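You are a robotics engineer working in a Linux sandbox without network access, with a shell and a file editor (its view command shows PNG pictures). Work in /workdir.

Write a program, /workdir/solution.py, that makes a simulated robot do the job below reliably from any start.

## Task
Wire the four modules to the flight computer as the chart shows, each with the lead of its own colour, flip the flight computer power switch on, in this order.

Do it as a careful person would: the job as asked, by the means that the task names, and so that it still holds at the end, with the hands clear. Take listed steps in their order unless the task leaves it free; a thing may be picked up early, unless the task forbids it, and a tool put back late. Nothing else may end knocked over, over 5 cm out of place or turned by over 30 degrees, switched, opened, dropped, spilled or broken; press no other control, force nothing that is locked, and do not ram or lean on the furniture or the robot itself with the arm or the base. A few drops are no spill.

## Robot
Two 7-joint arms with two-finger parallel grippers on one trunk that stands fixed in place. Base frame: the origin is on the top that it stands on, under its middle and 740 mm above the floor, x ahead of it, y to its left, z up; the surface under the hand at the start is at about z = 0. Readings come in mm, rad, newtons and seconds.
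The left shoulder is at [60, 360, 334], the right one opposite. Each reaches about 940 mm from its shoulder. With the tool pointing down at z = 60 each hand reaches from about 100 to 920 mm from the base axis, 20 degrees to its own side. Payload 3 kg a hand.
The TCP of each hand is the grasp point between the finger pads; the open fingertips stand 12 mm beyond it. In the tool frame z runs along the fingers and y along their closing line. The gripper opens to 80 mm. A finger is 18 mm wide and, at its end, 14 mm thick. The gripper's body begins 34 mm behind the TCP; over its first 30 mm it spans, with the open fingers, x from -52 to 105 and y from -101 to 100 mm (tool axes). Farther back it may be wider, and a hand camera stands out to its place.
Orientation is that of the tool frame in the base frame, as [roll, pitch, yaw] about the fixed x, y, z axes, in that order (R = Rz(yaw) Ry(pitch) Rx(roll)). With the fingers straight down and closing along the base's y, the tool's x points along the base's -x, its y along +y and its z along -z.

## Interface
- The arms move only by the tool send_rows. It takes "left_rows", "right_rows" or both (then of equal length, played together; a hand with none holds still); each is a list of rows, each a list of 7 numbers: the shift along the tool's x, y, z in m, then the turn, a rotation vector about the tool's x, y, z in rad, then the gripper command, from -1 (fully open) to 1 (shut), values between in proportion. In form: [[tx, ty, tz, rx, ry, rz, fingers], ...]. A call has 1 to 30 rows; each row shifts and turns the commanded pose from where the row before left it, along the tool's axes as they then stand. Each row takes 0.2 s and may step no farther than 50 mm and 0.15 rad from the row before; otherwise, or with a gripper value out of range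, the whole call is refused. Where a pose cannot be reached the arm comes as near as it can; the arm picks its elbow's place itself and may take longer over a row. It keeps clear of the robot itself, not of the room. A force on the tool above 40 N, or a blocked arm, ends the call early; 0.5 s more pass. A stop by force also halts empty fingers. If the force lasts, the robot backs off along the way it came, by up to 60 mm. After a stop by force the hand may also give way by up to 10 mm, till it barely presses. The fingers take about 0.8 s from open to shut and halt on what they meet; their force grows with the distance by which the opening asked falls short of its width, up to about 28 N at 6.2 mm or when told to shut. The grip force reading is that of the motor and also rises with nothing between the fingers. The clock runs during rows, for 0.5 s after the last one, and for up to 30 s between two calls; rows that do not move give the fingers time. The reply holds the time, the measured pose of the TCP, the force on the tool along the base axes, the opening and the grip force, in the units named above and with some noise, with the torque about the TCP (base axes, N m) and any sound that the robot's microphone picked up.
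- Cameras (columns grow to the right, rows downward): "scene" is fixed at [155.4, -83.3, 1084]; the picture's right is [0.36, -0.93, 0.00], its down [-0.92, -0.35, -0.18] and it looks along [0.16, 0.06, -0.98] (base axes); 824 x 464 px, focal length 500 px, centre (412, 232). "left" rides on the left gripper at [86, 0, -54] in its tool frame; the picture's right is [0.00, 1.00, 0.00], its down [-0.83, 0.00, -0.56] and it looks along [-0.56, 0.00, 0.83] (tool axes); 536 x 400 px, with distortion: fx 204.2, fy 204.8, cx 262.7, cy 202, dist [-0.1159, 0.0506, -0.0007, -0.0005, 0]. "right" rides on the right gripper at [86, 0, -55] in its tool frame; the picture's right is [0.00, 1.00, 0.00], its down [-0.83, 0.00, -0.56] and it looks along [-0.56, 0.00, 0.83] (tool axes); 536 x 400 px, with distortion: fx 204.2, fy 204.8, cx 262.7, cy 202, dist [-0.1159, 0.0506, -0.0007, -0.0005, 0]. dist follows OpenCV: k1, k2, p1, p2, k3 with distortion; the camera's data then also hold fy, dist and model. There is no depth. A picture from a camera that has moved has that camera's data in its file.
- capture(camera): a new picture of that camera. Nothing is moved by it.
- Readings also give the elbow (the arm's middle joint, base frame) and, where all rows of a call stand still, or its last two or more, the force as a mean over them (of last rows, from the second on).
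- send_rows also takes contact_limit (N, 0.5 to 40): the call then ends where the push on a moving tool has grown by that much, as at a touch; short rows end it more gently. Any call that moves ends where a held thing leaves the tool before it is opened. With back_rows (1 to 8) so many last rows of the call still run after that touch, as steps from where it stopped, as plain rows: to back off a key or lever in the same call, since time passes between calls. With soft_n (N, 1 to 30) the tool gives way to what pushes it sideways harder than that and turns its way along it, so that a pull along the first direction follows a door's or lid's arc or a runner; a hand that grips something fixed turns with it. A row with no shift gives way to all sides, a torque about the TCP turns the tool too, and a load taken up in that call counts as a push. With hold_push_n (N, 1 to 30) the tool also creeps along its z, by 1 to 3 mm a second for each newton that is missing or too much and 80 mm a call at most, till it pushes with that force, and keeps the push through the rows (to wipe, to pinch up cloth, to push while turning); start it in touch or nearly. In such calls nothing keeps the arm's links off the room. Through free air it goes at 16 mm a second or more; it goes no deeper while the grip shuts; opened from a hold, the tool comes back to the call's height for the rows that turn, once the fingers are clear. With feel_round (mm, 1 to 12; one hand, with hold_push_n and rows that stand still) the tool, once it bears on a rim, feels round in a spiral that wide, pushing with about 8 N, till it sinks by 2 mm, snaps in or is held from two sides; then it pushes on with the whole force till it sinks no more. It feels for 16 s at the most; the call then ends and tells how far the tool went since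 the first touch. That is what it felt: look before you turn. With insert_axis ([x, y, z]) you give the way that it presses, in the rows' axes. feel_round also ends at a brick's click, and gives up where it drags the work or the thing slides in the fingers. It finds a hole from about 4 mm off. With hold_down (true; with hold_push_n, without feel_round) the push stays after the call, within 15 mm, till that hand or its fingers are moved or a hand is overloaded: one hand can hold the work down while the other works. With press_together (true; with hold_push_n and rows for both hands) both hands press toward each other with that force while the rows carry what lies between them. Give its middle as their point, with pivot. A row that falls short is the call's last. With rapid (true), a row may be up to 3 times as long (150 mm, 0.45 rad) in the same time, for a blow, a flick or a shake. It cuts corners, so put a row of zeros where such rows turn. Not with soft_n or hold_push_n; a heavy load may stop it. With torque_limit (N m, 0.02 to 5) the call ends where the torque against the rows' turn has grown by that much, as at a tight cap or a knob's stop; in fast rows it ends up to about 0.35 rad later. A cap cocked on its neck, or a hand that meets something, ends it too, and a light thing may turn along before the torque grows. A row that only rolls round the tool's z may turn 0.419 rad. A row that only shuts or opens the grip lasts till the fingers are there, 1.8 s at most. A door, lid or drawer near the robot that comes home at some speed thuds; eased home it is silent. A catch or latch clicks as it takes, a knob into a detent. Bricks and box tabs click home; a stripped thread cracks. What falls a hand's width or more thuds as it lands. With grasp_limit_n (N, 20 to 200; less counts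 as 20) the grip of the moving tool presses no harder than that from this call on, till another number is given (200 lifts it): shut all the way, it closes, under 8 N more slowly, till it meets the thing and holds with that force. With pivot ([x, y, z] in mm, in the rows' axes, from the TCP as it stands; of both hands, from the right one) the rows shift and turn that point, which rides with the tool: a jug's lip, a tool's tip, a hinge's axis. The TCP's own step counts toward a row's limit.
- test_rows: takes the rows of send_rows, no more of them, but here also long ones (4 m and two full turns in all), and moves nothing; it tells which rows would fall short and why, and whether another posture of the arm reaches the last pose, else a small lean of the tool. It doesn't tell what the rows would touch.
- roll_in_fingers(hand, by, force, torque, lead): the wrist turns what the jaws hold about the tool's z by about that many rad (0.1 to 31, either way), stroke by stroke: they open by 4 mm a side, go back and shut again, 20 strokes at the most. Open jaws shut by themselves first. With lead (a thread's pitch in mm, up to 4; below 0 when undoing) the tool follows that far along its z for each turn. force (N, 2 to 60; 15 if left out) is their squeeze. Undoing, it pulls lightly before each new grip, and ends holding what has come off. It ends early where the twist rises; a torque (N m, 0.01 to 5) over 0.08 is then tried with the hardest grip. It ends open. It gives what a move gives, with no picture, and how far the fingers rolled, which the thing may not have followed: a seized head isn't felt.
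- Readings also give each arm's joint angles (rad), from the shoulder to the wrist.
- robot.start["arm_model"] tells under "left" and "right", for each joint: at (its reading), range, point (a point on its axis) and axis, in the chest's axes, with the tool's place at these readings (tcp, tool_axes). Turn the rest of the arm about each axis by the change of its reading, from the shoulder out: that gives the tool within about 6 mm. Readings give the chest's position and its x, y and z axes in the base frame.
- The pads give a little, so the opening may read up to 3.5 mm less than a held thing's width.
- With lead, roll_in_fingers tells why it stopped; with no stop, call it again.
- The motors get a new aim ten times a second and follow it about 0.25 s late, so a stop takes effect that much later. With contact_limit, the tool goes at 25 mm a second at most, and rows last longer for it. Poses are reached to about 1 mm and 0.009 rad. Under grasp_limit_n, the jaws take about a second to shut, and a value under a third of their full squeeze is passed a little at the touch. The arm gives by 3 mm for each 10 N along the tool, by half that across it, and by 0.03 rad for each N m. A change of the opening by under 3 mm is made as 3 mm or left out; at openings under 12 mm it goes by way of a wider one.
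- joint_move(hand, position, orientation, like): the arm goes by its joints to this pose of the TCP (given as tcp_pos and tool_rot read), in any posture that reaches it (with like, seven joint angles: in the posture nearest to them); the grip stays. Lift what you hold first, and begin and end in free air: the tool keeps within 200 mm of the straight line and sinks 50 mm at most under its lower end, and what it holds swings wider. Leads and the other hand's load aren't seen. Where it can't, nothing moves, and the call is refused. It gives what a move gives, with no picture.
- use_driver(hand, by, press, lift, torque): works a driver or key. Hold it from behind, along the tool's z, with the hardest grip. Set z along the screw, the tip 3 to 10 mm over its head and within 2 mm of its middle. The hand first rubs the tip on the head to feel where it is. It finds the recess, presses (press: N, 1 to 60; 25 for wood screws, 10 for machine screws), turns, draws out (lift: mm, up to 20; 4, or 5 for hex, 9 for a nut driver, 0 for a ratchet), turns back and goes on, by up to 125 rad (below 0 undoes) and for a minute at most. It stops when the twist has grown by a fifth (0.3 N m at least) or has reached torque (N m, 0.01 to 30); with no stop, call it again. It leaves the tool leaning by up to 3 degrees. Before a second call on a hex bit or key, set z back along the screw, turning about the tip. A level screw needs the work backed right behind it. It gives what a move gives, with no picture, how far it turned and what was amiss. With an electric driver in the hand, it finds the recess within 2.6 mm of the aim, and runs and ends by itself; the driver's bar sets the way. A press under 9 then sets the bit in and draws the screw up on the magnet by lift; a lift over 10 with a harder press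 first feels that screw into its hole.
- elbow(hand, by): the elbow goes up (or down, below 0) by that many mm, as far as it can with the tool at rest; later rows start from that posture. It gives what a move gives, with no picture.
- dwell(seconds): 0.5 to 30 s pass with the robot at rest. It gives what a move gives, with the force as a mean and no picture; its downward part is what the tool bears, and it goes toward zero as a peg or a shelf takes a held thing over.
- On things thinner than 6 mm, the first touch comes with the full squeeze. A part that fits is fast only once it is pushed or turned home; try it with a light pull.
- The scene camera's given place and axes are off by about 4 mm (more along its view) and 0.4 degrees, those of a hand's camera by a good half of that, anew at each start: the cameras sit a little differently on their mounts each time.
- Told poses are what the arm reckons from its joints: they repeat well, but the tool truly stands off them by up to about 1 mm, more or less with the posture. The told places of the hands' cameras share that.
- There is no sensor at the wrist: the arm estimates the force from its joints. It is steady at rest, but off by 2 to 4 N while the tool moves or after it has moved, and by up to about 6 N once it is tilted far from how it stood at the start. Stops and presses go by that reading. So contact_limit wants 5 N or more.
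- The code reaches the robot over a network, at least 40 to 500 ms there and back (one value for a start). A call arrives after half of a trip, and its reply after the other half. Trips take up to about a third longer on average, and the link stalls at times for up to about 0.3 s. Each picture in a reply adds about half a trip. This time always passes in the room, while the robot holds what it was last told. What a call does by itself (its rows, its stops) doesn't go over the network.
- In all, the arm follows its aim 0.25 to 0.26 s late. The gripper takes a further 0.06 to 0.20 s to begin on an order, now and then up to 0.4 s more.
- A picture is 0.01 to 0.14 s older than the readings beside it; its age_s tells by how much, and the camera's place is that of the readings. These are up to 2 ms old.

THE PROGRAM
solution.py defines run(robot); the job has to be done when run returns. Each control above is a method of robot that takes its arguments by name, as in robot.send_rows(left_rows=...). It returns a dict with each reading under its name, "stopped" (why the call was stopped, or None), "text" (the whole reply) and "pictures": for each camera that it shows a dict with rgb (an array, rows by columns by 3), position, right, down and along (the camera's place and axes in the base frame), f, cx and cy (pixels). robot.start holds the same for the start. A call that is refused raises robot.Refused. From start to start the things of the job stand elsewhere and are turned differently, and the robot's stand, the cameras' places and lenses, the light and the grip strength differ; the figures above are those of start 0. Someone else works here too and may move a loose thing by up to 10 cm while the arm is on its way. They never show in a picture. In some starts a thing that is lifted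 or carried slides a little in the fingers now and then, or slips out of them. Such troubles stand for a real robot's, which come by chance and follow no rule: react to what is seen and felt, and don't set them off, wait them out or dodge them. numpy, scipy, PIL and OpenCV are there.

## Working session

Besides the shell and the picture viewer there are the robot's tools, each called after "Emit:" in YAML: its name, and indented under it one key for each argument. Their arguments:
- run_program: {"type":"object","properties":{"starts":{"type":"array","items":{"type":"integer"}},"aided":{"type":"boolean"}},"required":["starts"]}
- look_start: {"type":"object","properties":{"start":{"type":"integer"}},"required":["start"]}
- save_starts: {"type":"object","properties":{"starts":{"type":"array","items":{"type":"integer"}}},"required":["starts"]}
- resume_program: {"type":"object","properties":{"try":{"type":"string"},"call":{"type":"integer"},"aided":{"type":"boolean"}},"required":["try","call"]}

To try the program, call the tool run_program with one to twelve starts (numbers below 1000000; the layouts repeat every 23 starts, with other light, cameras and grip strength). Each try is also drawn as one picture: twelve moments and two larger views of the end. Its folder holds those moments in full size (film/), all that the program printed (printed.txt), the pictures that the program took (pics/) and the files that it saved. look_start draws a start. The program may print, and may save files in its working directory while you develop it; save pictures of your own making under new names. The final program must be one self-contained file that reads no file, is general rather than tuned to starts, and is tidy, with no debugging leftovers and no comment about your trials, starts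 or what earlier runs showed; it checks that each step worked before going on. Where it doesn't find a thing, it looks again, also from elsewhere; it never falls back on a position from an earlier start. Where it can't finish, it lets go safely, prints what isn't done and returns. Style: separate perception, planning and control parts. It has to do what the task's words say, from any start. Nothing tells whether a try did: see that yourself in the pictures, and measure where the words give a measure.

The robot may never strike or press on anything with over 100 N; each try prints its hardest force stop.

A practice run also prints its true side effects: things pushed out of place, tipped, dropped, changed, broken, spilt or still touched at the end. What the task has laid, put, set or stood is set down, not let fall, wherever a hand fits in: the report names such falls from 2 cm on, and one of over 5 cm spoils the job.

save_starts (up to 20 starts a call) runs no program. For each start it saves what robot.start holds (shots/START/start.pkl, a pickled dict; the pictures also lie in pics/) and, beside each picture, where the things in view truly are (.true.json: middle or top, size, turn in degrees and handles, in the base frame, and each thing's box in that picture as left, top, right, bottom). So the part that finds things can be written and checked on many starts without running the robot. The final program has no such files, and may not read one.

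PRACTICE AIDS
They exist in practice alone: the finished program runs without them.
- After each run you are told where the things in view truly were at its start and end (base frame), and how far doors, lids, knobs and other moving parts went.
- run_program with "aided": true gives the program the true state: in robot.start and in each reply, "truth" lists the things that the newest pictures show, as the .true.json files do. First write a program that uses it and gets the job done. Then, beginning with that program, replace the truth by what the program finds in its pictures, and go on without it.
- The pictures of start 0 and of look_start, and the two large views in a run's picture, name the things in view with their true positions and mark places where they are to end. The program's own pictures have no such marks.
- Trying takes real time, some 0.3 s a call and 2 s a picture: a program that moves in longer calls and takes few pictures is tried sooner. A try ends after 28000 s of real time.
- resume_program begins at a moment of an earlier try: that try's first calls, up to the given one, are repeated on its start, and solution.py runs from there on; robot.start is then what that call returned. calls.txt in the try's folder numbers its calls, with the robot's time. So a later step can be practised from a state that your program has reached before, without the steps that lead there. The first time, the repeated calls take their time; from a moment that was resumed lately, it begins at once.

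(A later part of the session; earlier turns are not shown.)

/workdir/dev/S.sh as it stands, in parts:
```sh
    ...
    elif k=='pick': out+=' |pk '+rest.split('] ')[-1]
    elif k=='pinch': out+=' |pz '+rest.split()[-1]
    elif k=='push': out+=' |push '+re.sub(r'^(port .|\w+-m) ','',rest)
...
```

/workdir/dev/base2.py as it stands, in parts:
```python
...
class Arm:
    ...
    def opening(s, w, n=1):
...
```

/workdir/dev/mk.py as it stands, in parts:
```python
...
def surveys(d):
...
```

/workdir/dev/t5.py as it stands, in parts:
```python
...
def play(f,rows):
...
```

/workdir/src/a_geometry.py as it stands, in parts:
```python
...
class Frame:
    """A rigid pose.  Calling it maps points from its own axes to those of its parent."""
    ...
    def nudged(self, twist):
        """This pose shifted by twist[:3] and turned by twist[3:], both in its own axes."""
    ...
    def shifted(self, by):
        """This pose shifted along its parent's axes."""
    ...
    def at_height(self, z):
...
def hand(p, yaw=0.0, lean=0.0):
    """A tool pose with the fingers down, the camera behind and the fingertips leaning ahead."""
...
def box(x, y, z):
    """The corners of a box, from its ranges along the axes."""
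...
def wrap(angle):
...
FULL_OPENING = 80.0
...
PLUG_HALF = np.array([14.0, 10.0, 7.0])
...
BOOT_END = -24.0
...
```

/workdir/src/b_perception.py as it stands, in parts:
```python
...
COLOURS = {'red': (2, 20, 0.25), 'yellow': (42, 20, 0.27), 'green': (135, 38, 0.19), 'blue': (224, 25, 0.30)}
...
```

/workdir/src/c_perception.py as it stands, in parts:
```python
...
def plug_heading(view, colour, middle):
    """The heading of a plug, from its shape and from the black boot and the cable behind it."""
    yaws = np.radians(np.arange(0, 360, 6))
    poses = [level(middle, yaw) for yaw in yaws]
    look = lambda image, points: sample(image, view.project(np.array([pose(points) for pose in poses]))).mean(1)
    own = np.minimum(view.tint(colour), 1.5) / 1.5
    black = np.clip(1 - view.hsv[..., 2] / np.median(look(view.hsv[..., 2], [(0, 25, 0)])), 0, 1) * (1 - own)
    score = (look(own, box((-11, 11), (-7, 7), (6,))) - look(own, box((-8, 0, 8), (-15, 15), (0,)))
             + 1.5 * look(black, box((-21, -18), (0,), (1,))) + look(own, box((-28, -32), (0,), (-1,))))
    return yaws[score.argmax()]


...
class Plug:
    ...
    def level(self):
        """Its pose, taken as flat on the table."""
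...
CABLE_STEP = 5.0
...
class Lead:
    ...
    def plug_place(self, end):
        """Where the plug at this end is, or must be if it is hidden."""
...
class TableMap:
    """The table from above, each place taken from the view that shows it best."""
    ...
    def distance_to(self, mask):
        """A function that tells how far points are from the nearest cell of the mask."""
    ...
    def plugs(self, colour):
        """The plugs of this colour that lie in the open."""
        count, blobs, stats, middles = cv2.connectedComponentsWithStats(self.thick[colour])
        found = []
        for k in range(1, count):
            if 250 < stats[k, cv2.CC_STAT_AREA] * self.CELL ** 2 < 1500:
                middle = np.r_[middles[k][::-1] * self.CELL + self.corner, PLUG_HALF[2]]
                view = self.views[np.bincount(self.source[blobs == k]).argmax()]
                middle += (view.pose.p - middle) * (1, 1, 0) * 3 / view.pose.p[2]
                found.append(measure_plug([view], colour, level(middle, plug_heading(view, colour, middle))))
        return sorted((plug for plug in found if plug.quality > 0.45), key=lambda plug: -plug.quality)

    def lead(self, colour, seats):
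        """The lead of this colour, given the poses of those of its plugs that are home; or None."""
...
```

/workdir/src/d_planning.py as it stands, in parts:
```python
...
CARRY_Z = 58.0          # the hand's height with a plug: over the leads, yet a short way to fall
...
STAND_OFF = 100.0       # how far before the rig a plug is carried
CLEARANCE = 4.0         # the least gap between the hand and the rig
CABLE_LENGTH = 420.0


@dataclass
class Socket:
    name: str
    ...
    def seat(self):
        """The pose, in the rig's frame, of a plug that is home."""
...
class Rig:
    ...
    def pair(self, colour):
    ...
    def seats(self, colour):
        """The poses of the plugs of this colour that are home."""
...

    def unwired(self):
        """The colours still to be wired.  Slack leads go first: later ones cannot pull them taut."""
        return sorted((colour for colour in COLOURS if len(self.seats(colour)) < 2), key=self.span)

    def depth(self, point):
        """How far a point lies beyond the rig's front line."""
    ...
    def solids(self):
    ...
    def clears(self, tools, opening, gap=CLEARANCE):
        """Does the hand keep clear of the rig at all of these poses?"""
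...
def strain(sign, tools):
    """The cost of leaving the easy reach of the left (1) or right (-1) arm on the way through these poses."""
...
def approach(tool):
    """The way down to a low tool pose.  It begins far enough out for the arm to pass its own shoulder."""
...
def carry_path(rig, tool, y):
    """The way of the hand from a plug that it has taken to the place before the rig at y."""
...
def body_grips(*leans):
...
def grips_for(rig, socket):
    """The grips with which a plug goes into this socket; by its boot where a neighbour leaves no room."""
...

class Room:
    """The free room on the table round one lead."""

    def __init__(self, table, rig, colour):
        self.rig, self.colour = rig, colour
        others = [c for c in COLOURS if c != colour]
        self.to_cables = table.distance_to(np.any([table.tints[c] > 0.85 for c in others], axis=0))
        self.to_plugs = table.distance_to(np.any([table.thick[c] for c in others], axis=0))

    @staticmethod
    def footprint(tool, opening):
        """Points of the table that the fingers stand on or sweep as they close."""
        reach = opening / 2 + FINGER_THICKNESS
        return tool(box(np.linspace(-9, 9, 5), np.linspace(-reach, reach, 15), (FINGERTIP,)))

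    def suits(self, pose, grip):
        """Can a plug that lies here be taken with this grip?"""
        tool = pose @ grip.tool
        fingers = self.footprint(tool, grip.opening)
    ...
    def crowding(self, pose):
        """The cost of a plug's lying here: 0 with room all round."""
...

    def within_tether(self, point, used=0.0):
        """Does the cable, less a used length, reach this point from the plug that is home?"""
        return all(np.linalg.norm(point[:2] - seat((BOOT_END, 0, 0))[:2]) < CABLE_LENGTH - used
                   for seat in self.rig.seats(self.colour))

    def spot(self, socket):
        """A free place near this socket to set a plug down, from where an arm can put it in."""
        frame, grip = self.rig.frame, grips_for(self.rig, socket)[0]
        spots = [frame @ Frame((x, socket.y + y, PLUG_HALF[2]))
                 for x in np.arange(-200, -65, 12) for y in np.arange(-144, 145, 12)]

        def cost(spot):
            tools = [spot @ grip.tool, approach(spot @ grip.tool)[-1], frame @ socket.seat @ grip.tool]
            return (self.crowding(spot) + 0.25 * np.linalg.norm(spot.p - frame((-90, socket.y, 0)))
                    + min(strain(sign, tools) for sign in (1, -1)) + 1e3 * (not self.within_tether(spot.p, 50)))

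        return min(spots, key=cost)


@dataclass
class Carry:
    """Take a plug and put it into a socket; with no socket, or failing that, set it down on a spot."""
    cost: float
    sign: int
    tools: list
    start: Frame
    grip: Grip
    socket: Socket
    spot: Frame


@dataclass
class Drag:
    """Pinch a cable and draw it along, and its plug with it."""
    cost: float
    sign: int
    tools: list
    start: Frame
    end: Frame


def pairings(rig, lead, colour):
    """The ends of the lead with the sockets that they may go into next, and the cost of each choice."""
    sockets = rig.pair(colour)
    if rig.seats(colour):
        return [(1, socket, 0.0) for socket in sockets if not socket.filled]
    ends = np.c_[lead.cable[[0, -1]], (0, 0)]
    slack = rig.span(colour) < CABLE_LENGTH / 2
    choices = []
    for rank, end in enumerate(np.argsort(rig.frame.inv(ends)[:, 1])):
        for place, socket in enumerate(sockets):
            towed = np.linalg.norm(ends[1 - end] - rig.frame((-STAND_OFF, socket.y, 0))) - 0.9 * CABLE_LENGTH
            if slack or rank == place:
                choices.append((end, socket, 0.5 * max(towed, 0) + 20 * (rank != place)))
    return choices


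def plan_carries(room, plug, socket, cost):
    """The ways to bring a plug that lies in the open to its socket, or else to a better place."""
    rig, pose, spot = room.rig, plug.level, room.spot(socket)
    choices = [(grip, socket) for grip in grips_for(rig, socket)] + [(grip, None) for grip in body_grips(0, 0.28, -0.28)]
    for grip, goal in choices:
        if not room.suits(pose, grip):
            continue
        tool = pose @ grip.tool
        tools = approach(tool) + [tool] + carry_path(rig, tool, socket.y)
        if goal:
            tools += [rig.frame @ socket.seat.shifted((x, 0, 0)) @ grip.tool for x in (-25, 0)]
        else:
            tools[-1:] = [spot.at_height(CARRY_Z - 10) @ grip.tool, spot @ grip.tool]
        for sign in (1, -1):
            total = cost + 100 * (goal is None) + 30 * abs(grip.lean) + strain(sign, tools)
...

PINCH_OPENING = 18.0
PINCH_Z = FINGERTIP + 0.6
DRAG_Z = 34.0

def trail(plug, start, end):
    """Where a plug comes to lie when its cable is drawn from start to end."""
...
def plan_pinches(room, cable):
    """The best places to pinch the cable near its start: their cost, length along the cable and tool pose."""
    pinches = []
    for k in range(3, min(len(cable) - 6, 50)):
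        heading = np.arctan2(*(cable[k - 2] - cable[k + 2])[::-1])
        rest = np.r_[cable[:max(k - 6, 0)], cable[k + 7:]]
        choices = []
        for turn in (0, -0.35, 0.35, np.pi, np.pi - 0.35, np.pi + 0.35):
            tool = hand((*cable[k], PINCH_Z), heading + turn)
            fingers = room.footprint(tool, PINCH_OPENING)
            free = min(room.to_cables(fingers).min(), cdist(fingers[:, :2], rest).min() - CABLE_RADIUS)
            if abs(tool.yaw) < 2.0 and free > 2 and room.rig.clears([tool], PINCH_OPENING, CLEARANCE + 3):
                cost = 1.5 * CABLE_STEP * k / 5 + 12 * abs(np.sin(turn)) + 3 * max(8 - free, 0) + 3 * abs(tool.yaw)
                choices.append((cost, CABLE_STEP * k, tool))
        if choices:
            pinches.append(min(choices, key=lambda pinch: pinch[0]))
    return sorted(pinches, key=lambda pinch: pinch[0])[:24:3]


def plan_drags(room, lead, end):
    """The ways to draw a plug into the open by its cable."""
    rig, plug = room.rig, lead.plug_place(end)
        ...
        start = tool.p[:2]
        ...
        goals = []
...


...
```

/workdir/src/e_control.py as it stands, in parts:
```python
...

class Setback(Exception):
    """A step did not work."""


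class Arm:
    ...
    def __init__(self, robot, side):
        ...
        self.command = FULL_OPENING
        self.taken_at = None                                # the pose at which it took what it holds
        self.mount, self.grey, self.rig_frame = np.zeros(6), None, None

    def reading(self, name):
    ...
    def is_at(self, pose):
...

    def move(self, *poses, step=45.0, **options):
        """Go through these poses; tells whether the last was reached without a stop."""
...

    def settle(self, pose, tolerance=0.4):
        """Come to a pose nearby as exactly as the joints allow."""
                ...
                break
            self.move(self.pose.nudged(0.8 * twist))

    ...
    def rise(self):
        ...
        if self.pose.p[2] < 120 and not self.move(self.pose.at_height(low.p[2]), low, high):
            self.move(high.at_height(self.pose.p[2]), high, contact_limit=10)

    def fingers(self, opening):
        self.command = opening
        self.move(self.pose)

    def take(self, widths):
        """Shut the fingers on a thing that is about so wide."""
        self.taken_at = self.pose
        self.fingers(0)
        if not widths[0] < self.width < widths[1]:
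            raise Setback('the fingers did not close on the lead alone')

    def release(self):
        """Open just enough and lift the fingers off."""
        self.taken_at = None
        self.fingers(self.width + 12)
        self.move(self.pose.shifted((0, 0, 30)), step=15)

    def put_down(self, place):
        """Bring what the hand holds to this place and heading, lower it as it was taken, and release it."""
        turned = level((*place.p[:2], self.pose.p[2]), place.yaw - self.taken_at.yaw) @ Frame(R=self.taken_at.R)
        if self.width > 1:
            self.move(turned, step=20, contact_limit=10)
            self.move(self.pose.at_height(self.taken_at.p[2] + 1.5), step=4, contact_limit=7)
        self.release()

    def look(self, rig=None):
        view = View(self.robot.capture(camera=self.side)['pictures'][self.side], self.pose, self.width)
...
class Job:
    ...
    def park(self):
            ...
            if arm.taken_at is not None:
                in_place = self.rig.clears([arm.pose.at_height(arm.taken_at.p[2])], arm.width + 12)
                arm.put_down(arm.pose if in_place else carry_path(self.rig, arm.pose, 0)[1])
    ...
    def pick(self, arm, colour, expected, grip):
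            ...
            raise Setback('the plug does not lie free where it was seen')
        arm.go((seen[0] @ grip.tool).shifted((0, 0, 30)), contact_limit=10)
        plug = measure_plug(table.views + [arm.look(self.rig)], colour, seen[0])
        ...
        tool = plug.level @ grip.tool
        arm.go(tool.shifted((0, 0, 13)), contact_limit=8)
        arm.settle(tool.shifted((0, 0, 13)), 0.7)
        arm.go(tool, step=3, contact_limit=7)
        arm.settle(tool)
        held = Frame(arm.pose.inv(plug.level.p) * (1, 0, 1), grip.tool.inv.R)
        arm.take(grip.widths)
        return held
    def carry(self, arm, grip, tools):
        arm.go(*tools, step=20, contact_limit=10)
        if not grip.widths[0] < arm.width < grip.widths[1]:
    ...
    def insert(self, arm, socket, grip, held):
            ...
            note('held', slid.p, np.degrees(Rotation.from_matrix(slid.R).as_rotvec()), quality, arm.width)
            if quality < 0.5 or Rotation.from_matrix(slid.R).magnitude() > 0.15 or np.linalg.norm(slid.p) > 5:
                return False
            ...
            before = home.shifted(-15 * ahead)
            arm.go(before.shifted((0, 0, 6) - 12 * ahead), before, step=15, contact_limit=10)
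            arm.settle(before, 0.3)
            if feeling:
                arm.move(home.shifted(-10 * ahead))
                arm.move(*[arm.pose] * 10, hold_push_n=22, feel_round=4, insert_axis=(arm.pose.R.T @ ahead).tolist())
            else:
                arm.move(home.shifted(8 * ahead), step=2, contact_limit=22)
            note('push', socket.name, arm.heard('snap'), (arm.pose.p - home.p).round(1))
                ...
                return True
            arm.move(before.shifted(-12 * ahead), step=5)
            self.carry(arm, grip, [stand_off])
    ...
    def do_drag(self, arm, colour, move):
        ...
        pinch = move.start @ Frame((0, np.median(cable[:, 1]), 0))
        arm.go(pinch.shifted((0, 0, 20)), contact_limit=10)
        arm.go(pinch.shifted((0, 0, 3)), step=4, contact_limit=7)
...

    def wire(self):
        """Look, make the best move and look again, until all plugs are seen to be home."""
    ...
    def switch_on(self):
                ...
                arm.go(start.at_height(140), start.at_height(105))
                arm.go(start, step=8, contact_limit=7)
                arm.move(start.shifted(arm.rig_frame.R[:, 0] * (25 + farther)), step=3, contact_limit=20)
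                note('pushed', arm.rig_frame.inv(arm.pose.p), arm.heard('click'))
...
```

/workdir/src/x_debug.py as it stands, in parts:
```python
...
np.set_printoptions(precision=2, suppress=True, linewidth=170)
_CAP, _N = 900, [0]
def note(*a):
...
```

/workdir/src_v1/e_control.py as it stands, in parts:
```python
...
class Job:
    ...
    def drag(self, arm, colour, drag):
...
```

View /workdir/v/a.png

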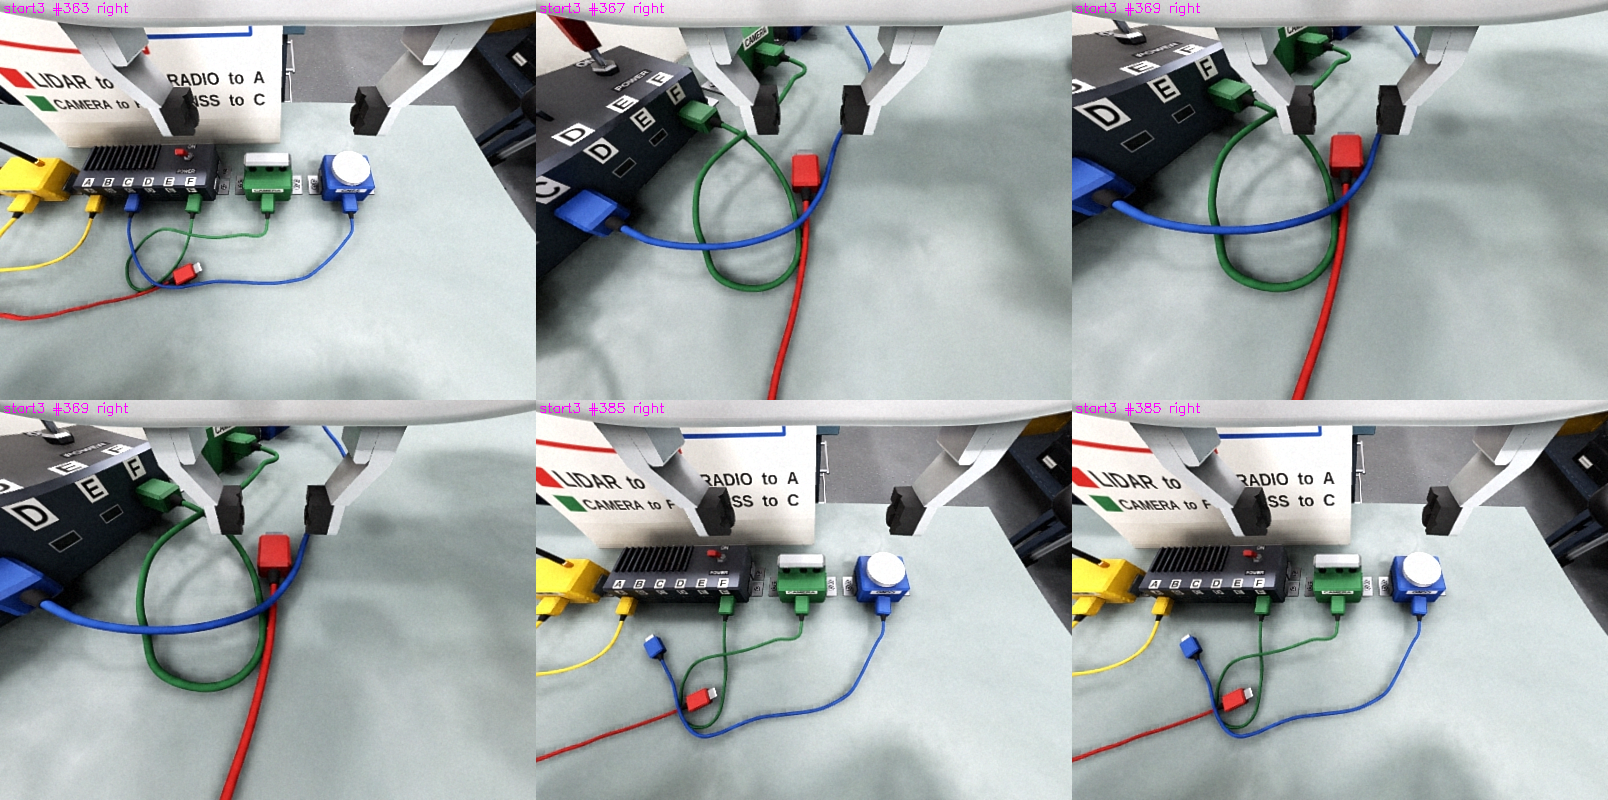

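```bash
cd /workdir && cp -r src src_v2 && python3 - <<'E'
def edit(p,*pairs):
    s=open(p).read()
    for a,b in pairs:
        if isinstance(a,tuple): a=s[s.index(a[0]):s.index(a[1])] if a[1] else s[s.index(a[0]):]
        assert s.count(a)==1,(a,s.count(a)); s=s.replace(a,b)
    open(p,'w').write(s)
open('/workdir/dev/edit.py','w').write('''def edit(p,*pairs):
    p='/workdir/src/'+p; s=open(p).read()
    for a,b in pairs:
        if isinstance(a,tuple): a=s[s.index(a[0]):s.index(a[1],s.index(a[0]))] if a[1] else s[s.index(a[0]):]
        assert s.count(a)==1,(a,s.count(a)); s=s.replace(a,b)
    open(p,'w').write(s)
''')
edit('/workdir/src/c_perception.py',
("""    score = (look(own, box((-11, 11), (-7, 7), (6,))) - look(own, box((-8, 0, 8), (-15, 15), (0,)))
             + 1.5 * look(black, box((-21, -18), (0,), (1,))) + look(own, box((-28, -32), (0,), (-1,))))
""","""    body = look(own, box((-11, 11), (-7, 7), (6,))) - look(own, box((-8, 0, 8), (-15, 15), (0,)))
    boot = look(black, box((-21, -18), (0,), (1,))) - 0.7 * look(black, box((-24,), (-11, 11), (1,)))
    score = body + 1.5 * boot + look(own, box((-28, -32), (0,), (-1,)))
"""),
("plug.quality > 0.45), key","plug.quality > 0.5), key"))
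edit('/workdir/src/d_planning.py',
(("class Room:","    @staticmethod"),'''class Room:
    """The free room on the table round one lead."""

    def __init__(self, table, rig, colour):
        self.rig, self.colour = rig, colour
        others = [c for c in COLOURS if c != colour]
        self.to_lead = {c: table.distance_to(table.tints[c] > 0.85) for c in others}
        self.to_cables = table.distance_to(np.any([table.tints[c] > 0.85 for c in others], axis=0))
        self.to_plugs = table.distance_to(np.any([table.thick[c] for c in others], axis=0))

'''),
(("    def within_tether","@dataclass\nclass Carry"),'''    def within_tether(self, point, used=0.0):
        """Does the cable, less a used length, reach this point from the plug that is home?"""
        return all(np.linalg.norm(point[:2] - tail) < CABLE_LENGTH - used for tail in self.rig.tails(self.colour))

    def riders(self, cable):
        """The wired leads that cross the first stretch of this cable, and so may be taken along with it."""
        return [colour for colour, distance in self.to_lead.items()
                if len(self.rig.seats(colour)) == 2 and distance(cable[:20]).min() < 3]

    def stretch(self, riders, tools):
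        """The cost of taking these leads along farther than their plugs allow."""
        places = [tool((15, 0, 0))[:2] for tool in tools]
        length = max([cdist(places, self.rig.tails(colour)).sum(1).max() for colour in riders], default=0)
        return min(10 * max(length - CABLE_LENGTH + 20, 0), 400)

    def overtaking(self, cable, socket, point):
        """How far the start of the cable, brought to this point, has passed the other end: that twists it."""
        side = 1 if socket is self.rig.pair(self.colour)[1] else -1
        return max(50 - side * (point[:2] - cable[-1]) @ self.rig.frame.R[:2, 1], 0)

    def spot(self, socket, riders, used):
        """A free place near this socket to set a plug down, from where an arm can put it in."""
        frame, grip = self.rig.frame, grips_for(self.rig, socket)[0]
        spots = [frame @ Frame((x, socket.y + y, PLUG_HALF[2]))
                 for x in np.arange(-212, -65, 12) for y in np.arange(-144, 145, 12)]

        def cost(spot):
            tools = [spot @ grip.tool, approach(spot @ grip.tool)[-1], frame @ socket.seat @ grip.tool]
            return (self.crowding(spot) + 0.25 * np.linalg.norm(spot.p - frame((-90, socket.y, 0)))
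                    + min(strain(sign, tools) for sign in (1, -1)) + self.stretch(riders, tools)
                    + 1e3 * (not self.within_tether(spot.p, 50))
                    + 40 * sum(np.linalg.norm(spot.p - old.p) < 25 for old in used))

        def misfits(spot):
            """The cable turns a plug that is let go, so it has to suit at any heading near the one it is given."""
            return sum(not self.suits(spot @ level((0, 0, 0), yaw), grip) for yaw in (-0.5, 0, 0.5))

        return min(sorted(spots, key=cost)[:80], key=lambda spot: cost(spot) + 40 * misfits(spot))


'''),
("    def unwired(self):",'''    def tails(self, colour):
        """Where the cable leaves each of them."""
        return [seat((BOOT_END, 0, 0))[:2] for seat in self.seats(colour)]

    def unwired(self):'''),
(("def pairings","PINCH_OPENING = "),'''def pairings(rig, lead, colour):
    """The loose ends of the lead with their sockets; the left end takes the left socket."""
    sockets = rig.pair(colour)
    if rig.seats(colour):
        return [(1, socket) for socket in sockets if not socket.filled]
    return list(zip(np.argsort(lead.cable[[0, -1]] @ rig.frame.R[:2, 1]), sockets))


def plan_carries(room, plug, cable, socket, done):
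    """The ways to bring a plug that lies in the open to its socket, or else to a better place."""
    rig, pose, riders = room.rig, plug.level, room.riders(cable)
    spot = room.spot(socket, riders, [pose] + [move.start for move in done if isinstance(move, Carry)])
    towed = np.linalg.norm(cable[-1] - rig.frame((-STAND_OFF, socket.y, 0))[:2]) - 0.9 * CABLE_LENGTH
    choices = [(grip, socket) for grip in grips_for(rig, socket)] + [(grip, None) for grip in body_grips(0, 0.28, -0.28)]
    for grip, goal in choices:
        if not room.suits(pose, grip):
            continue
        tool = pose @ grip.tool
        way = carry_path(rig, tool, socket.y)
        if goal:
            way += [rig.frame @ socket.seat.shifted((x, 0, 0)) @ grip.tool for x in (-25, 0)]
        else:
            way[-1:] = [spot.at_height(CARRY_Z - 10) @ grip.tool, spot @ grip.tool]
        cost = 0.2 * max(towed, 0) + 100 * (goal is None) + 30 * abs(grip.lean) + room.stretch(riders, way)
        tools = approach(tool) + [tool] + way
        for sign in (1, -1):
            yield Carry(cost + strain(sign, tools), sign, tools, pose, grip, goal, spot)


'''),
("PINCH_OPENING = 18.0\n","PINCH_OPENING = 18.0\nPINCH_RELEASE = 45.0    # a bent cable stays wedged between fingers that open less\n"),
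(("def plan_drags",None),'''def plan_drags(room, plug, cable, socket):
    """The ways to draw the plug at the start of this cable into the open."""
    rig = room.rig
    turns = np.arange(-20, 21, 20) if rig.depth(plug) > CAUGHT_DEPTH else np.arange(-120, 121, 20)
    for cost, index, tool in plan_pinches(room, cable):
        start, riders = tool.p[:2], room.riders(cable[index:])
        back = np.arctan2(*(start - plug)[::-1])
        goals = []
        for turn, way in itertools.product(np.radians(turns), range(40, 221, 20)):
            goal = start + way * np.array([np.cos(back + turn), np.sin(back + turn)])
            if rig.depth(goal) < -270 or not room.within_tether(goal, CABLE_STEP * index + 20):
                continue
            lies = trail(plug, start, goal)
            last = hand((*goal, DRAG_Z), tool.yaw + np.clip(wrap(lies.yaw - back - np.pi), -0.8, 0.8))
            if rig.depth(goal) < -110 or rig.clears([last.at_height(PINCH_Z)], PINCH_RELEASE):
                goals.append((0.3 * way + 12 * wrap(lies.yaw - rig.frame.yaw) ** 2 + room.crowding(lies)
                              + 2 * max(30 - np.linalg.norm(lies.p[:2] - plug), 0)
                              + room.overtaking(cable, socket, goal) + room.stretch(riders, [last]), last))
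        for sign in (1, -1):
            drags = []
            for extra, last in sorted(goals, key=lambda goal: goal[0])[:30]:
                tools = approach(tool) + [tool, tool.at_height(DRAG_Z), last, approach(last)[-1]]
                drags.append(Drag(170 + cost + extra + strain(sign, tools), sign, tools, tool, last))
            yield from sorted(drags, key=lambda drag: drag.cost)[:1]


def plan_moves(room, lead, done):
    """All moves that bring this lead on, the best first.

    A plug between the modules is drawn out before any other move can jam it there.  Of the two ends,
    one that need not pass the other goes first.  What was done from the same place before ranks lower."""
    rig, ranked = room.rig, []
    choices = pairings(rig, lead, room.colour)
    caught = [end for end, _ in choices if rig.depth(lead.plug_place(end)) > CAUGHT_DEPTH]
    for end, socket in choices:
        plug, cable = lead.plugs[end], lead.cable[::1 - 2 * end]
        moves = list(plan_drags(room, lead.plug_place(end), cable, socket))
        if plug and not plug.on_side:
            moves += plan_carries(room, plug, cable, socket, done)
        for move in moves:
            if caught:
                waits = end not in caught or isinstance(move, Carry)
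            else:
                waits = room.overtaking(cable, socket, rig.frame(socket.seat.p)) > 0
            repeats = sum(type(old) is type(move) and np.linalg.norm(old.start.p - move.start.p) < 8 for old in done)
            ranked.append((move.cost + 600 * waits + 300 * repeats, move))
    return [move for _, move in sorted(ranked, key=lambda entry: entry[0])]
'''),
("their cost, length along the cable and tool pose","their cost, index in the cable and tool pose"),
("choices.append((cost, CABLE_STEP * k, tool))","choices.append((cost, k, tool))"),
("cost = 1.5 * CABLE_STEP * k / 5 + 12","cost = 1.5 * k + 12"),
("CABLE_LENGTH = 420.0\n","CAUGHT_DEPTH = -15.0    # a plug that lies deeper reaches in between the modules\nCABLE_LENGTH = 420.0\n"),
)
edit('/workdir/src/e_control.py',
(("    def move(self","    def settle"),'''    def play(self, *poses, step=45.0, **options):
        """Send the hand through these poses; tells whether that went without a stop."""
        rows = self.rows(poses, step)
        for first in range(0, len(rows), 30):
            self.reply = self.robot.send_rows(**{f'{self.side}_rows': rows[first:first + 30]}, **options)
            if self.reply['stopped'] or 'out of reach' in self.reply['text']:
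                return False
        return True

    def move(self, *poses, **options):
        """Go through these poses, and make up for the error of a long way; tells whether the last was reached."""
        goal = poses[-1]
        return self.play(*poses, **options) and (self.is_at(goal) or self.play(goal, **options) and self.is_at(goal))

    def go(self, *poses, **options):
        if not self.move(*poses, **options):
            raise Setback(f'the {self.side} arm was stopped on its way')

'''),
("self.move(self.pose.nudged(0.8 * twist))","self.play(self.pose.nudged(0.8 * twist))"),
(("    def fingers(self","    def look(self"),'''    def fingers(self, opening):
        self.command = opening
        self.play(self.pose)

    def take(self, widths, opening):
        """Shut the fingers on a thing that is about so wide, and that is to be let go with this opening."""
        self.taken_at, self.opening = self.pose, opening
        self.fingers(0)
        if not widths[0] < self.width < widths[1]:
            raise Setback('the fingers did not close on the lead alone')

    def release(self):
        """Open the fingers and lift them off."""
        self.taken_at = None
        self.fingers(self.opening)
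        self.play(self.pose.shifted((0, 0, 30)), step=15)

    def put_down(self, place, above=1.5):
        """Bring what the hand holds to this place and heading, lower it as it was taken, and release it."""
        turned = level((*place.p[:2], self.pose.p[2]), place.yaw - self.taken_at.yaw) @ Frame(R=self.taken_at.R)
        if self.width > 1:
            self.move(turned, step=20, contact_limit=PULL_LIMIT)
            self.play(self.pose.at_height(self.taken_at.p[2] + above), step=4, contact_limit=TOUCH_LIMIT)
        self.release()

'''),
("        self.taken_at = None                                # the pose at which it took what it holds\n",
 "        self.taken_at = None                                # the pose at which it took what it holds\n        self.opening = FULL_OPENING                         # the opening with which it lets that go\n"),
("class Setback(Exception):","PULL_LIMIT = 10.0       # N; about what pulls a plug out\nTOUCH_LIMIT = 12.0      # N; clear of the noise in the force\n\n\nclass Setback(Exception):"),
("arm.taken_at.p[2])], arm.width + 12)","arm.taken_at.p[2])], arm.opening)"),
("high, contact_limit=10)","high, contact_limit=TOUCH_LIMIT)"),
("shifted((0, 0, 30)), contact_limit=10)","shifted((0, 0, 30)), contact_limit=TOUCH_LIMIT)"),
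("13)), contact_limit=8)","13)), contact_limit=TOUCH_LIMIT)"),
("arm.go(tool, step=3, contact_limit=7)","arm.go(tool, step=3, contact_limit=TOUCH_LIMIT)"),
("arm.take(grip.widths)","arm.take(grip.widths, grip.opening)"),
("arm.go(*tools, step=20, contact_limit=10)","arm.go(*tools, step=20, contact_limit=PULL_LIMIT)"),
("quality < 0.5 or Rotation.from_matrix(slid.R).magnitude() > 0.15 or","quality < 0.4 or"),
("before, step=15, contact_limit=10)","before, step=15, contact_limit=TOUCH_LIMIT)"),
("arm.move(home.shifted(-10 * ahead))","arm.play(home.shifted(-10 * ahead))"),
("arm.move(*[arm.pose] * 10","arm.play(*[arm.pose] * 10"),
("arm.move(home.shifted(8 * ahead)","arm.play(home.shifted(8 * ahead)"),
("arm.move(before.shifted(-12 * ahead), step=5)","arm.play(before.shifted(-12 * ahead), step=5)"),
(("        arm.go(pinch.shifted((0, 0, 20))","    def wire"),'''        arm.go(pinch.shifted((0, 0, 20)), contact_limit=TOUCH_LIMIT)
        arm.go(pinch.shifted((0, 0, 3)), step=4, contact_limit=TOUCH_LIMIT)
        arm.play(pinch.shifted((0, 0, -2)), step=0.8, contact_limit=8)
        touching = arm.pose
        arm.play(touching.shifted((0, 0, 2.5)))
        arm.settle(touching.shifted((0, 0, 0.7)), 0.3)
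        note('pinch', touching.p[2], arm.pose.p[2])
        arm.take((1.0, 6.5), PINCH_RELEASE)
        arm.move(pinch.at_height(DRAG_Z), move.end, step=15, contact_limit=PULL_LIMIT)
        arm.put_down(arm.pose, above=6)

'''),
("arm.go(start, step=8, contact_limit=7)","arm.go(start, step=8, contact_limit=TOUCH_LIMIT)"),
("arm.move(start.shifted(arm.rig_frame","arm.play(start.shifted(arm.rig_frame"),
)
E
sed -i "s/^_CAP, _N = 900/_CAP, _N = 1100/" src/x_debug.py; sed -i "s/elif k=='pinch': out+=' |pz '+rest.split()\[-1\]/elif k=='pinch': out+=' |pz '+rest/" dev/S.sh; ./build.sh; cat dev/t2.py
```

```text
exec(open('/workdir/dev/t1.py').read().split("if __name__")[0])
def show(m):
    return f"{m.cost:.0f}{'LR'[m.sign<0]} {m.start.p[:2].round().astype(int).tolist()}/{np.degrees(m.start.yaw):.0f} "+((f"{m.socket.name if m.socket else m.spot.p[:2].round().tolist()} {m.grip.back:.0f}/{m.grip.lean}") if isinstance(m,Carry) else f"drag {m.end.p[:2].round().tolist()}")
if __name__=='__main__':
  for d in ('017_start3','017_start5','017_start0','017_start2'):
    j=setup(d); rec=j.robot.rec; W=views_of(rec); cal={a.side:(a.mount,a.grey) for a in j.arms.values()}
    ns=[n for n in W if 38<n<46]
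    vs=[mkview(W[n],cal) for n in ns]
    for v in vs: v.modules=j.rig.modules()
    T=TableMap(vs,j.rig.solids(),(30,565),(-650,650))
    print(d,ns,j.rig.unwired(),[(s.name,[g.lean for g in grips_for(j.rig,s)]) for s in j.rig.sockets] if d[-1]=='3' else '')
    for c in COLOURS:
        t=time.time(); L=T.lead(c,[]); ms=plan_moves(Room(T,j.rig,c),L,[])
        print(' ',c,'%.1fs'%(time.time()-t),len(ms),' | '.join(show(m) for m in ms[:3]))
```

```bash
cd /workdir && cat > dev/t2.py <<'E'
exec(open('/workdir/dev/mk.py').read())
def show(m):
    return f"{m.cost:.0f}{'LR'[m.sign<0]} {m.start.p[:2].round().astype(int).tolist()}/{np.degrees(m.start.yaw):.0f} "+((f"{m.socket.name if m.socket else m.spot.p[:2].round().tolist()} {m.grip.back:.0f}/{m.grip.lean}") if isinstance(m,Carry) else f"drag {m.end.p[:2].round().tolist()}")
for it in sys.argv[1:]:
    d,ns=it.split(':'); ns=[int(n) for n in ns.split(',')]
    for n,rig,vs,truth in surveys(d):
        if not any(abs(n-k)<5 for k in ns): continue
        T=TableMap(vs,rig.solids(),(30,565),(-650,650))
        for c in rig.unwired()[:2]:
            t=time.time(); L=T.lead(c,rig.seats(c)); ms=plan_moves(Room(T,rig,c),L,[])
            print(d,n,c,'%.1fs'%(time.time()-t),len(ms),' | '.join(show(m) for m in ms[:3]))
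E
python3 dev/t2.py 018_start3:40,363 018_start4:40,496 018_start7:43 018_start0:43,159
```

```text
018_start3 40 green 1.4s 44 27R [344, 204]/-37 the green module 8/0 | 31R [344, 204]/-37 the green module 8/0.14 | 35R [344, 204]/-37 the green module 8/0.28
018_start3 40 yellow 0.9s 32 211L [393, -270]/9 drag [333.0, -264.0] | 214L [383, -272]/12 drag [323.0, -264.0] | 219L [369, -276]/16 drag [309.0, -270.0]
018_start3 362 red 0.7s 22 247R [305, 26]/-78 drag [201.0, 86.0] | 248R [306, 21]/-59 drag [202.0, 81.0] | 253L [307, 11]/-61 drag [202.0, 69.0]
018_start4 40 green 1.4s 48 39L [398, 322]/-9 the green module 8/0 | 86L [398, 322]/-9 the green module 8/0.14 | 141L [398, 322]/-9 [363.0, -126.0] 8/0
018_start4 40 yellow 0.3s 8 79L [282, -223]/11 the yellow module 8/0.28 | 141L [282, -223]/11 [338.0, 242.0] 8/-0.28 | 228L [282, -223]/11 [338.0, 242.0] 8/0
018_start4 495 green 0.6s 20 4L [280, -166]/-107 the green module 8/0 | 9L [280, -166]/-107 the green module 8/0.14 | 13L [280, -166]/-107 the green module 8/0.28
018_start4 495 red 0.7s 24 117L [361, 251]/23 [386.0, 410.0] 8/-0.28 | 128L [361, 251]/23 [386.0, 410.0] 8/0 | 200R [326, 236]/24 drag [286.0, 233.0]
018_start7 40 green 1.0s 42 283R [241, 254]/31 drag [256.0, 114.0] | 284R [229, 246]/54 drag [244.0, 127.0] | 291R [250, 259]/30 drag [265.0, 100.0]
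018_start7 40 yellow 1.0s 40 256L [229, -280]/-19 drag [217.0, -160.0] | 267L [244, -283]/-11 drag [223.0, -145.0] | 281L [258, -286]/-12 drag [232.0, -148.0]
018_start0 40 green 1.1s 40 227R [222, 182]/-39 drag [187.0, 132.0] | 236R [234, 174]/-26 drag [192.0, 106.0] | 247R [248, 168]/-14 drag [210.0, 98.0]
018_start0 40 yellow 0.9s 36 287L [230, -299]/-32 drag [236.0, -179.0] | 308L [243, -306]/-26 drag [248.0, -166.0] | 327L [256, -312]/-21 drag [258.0, -152.0]
```

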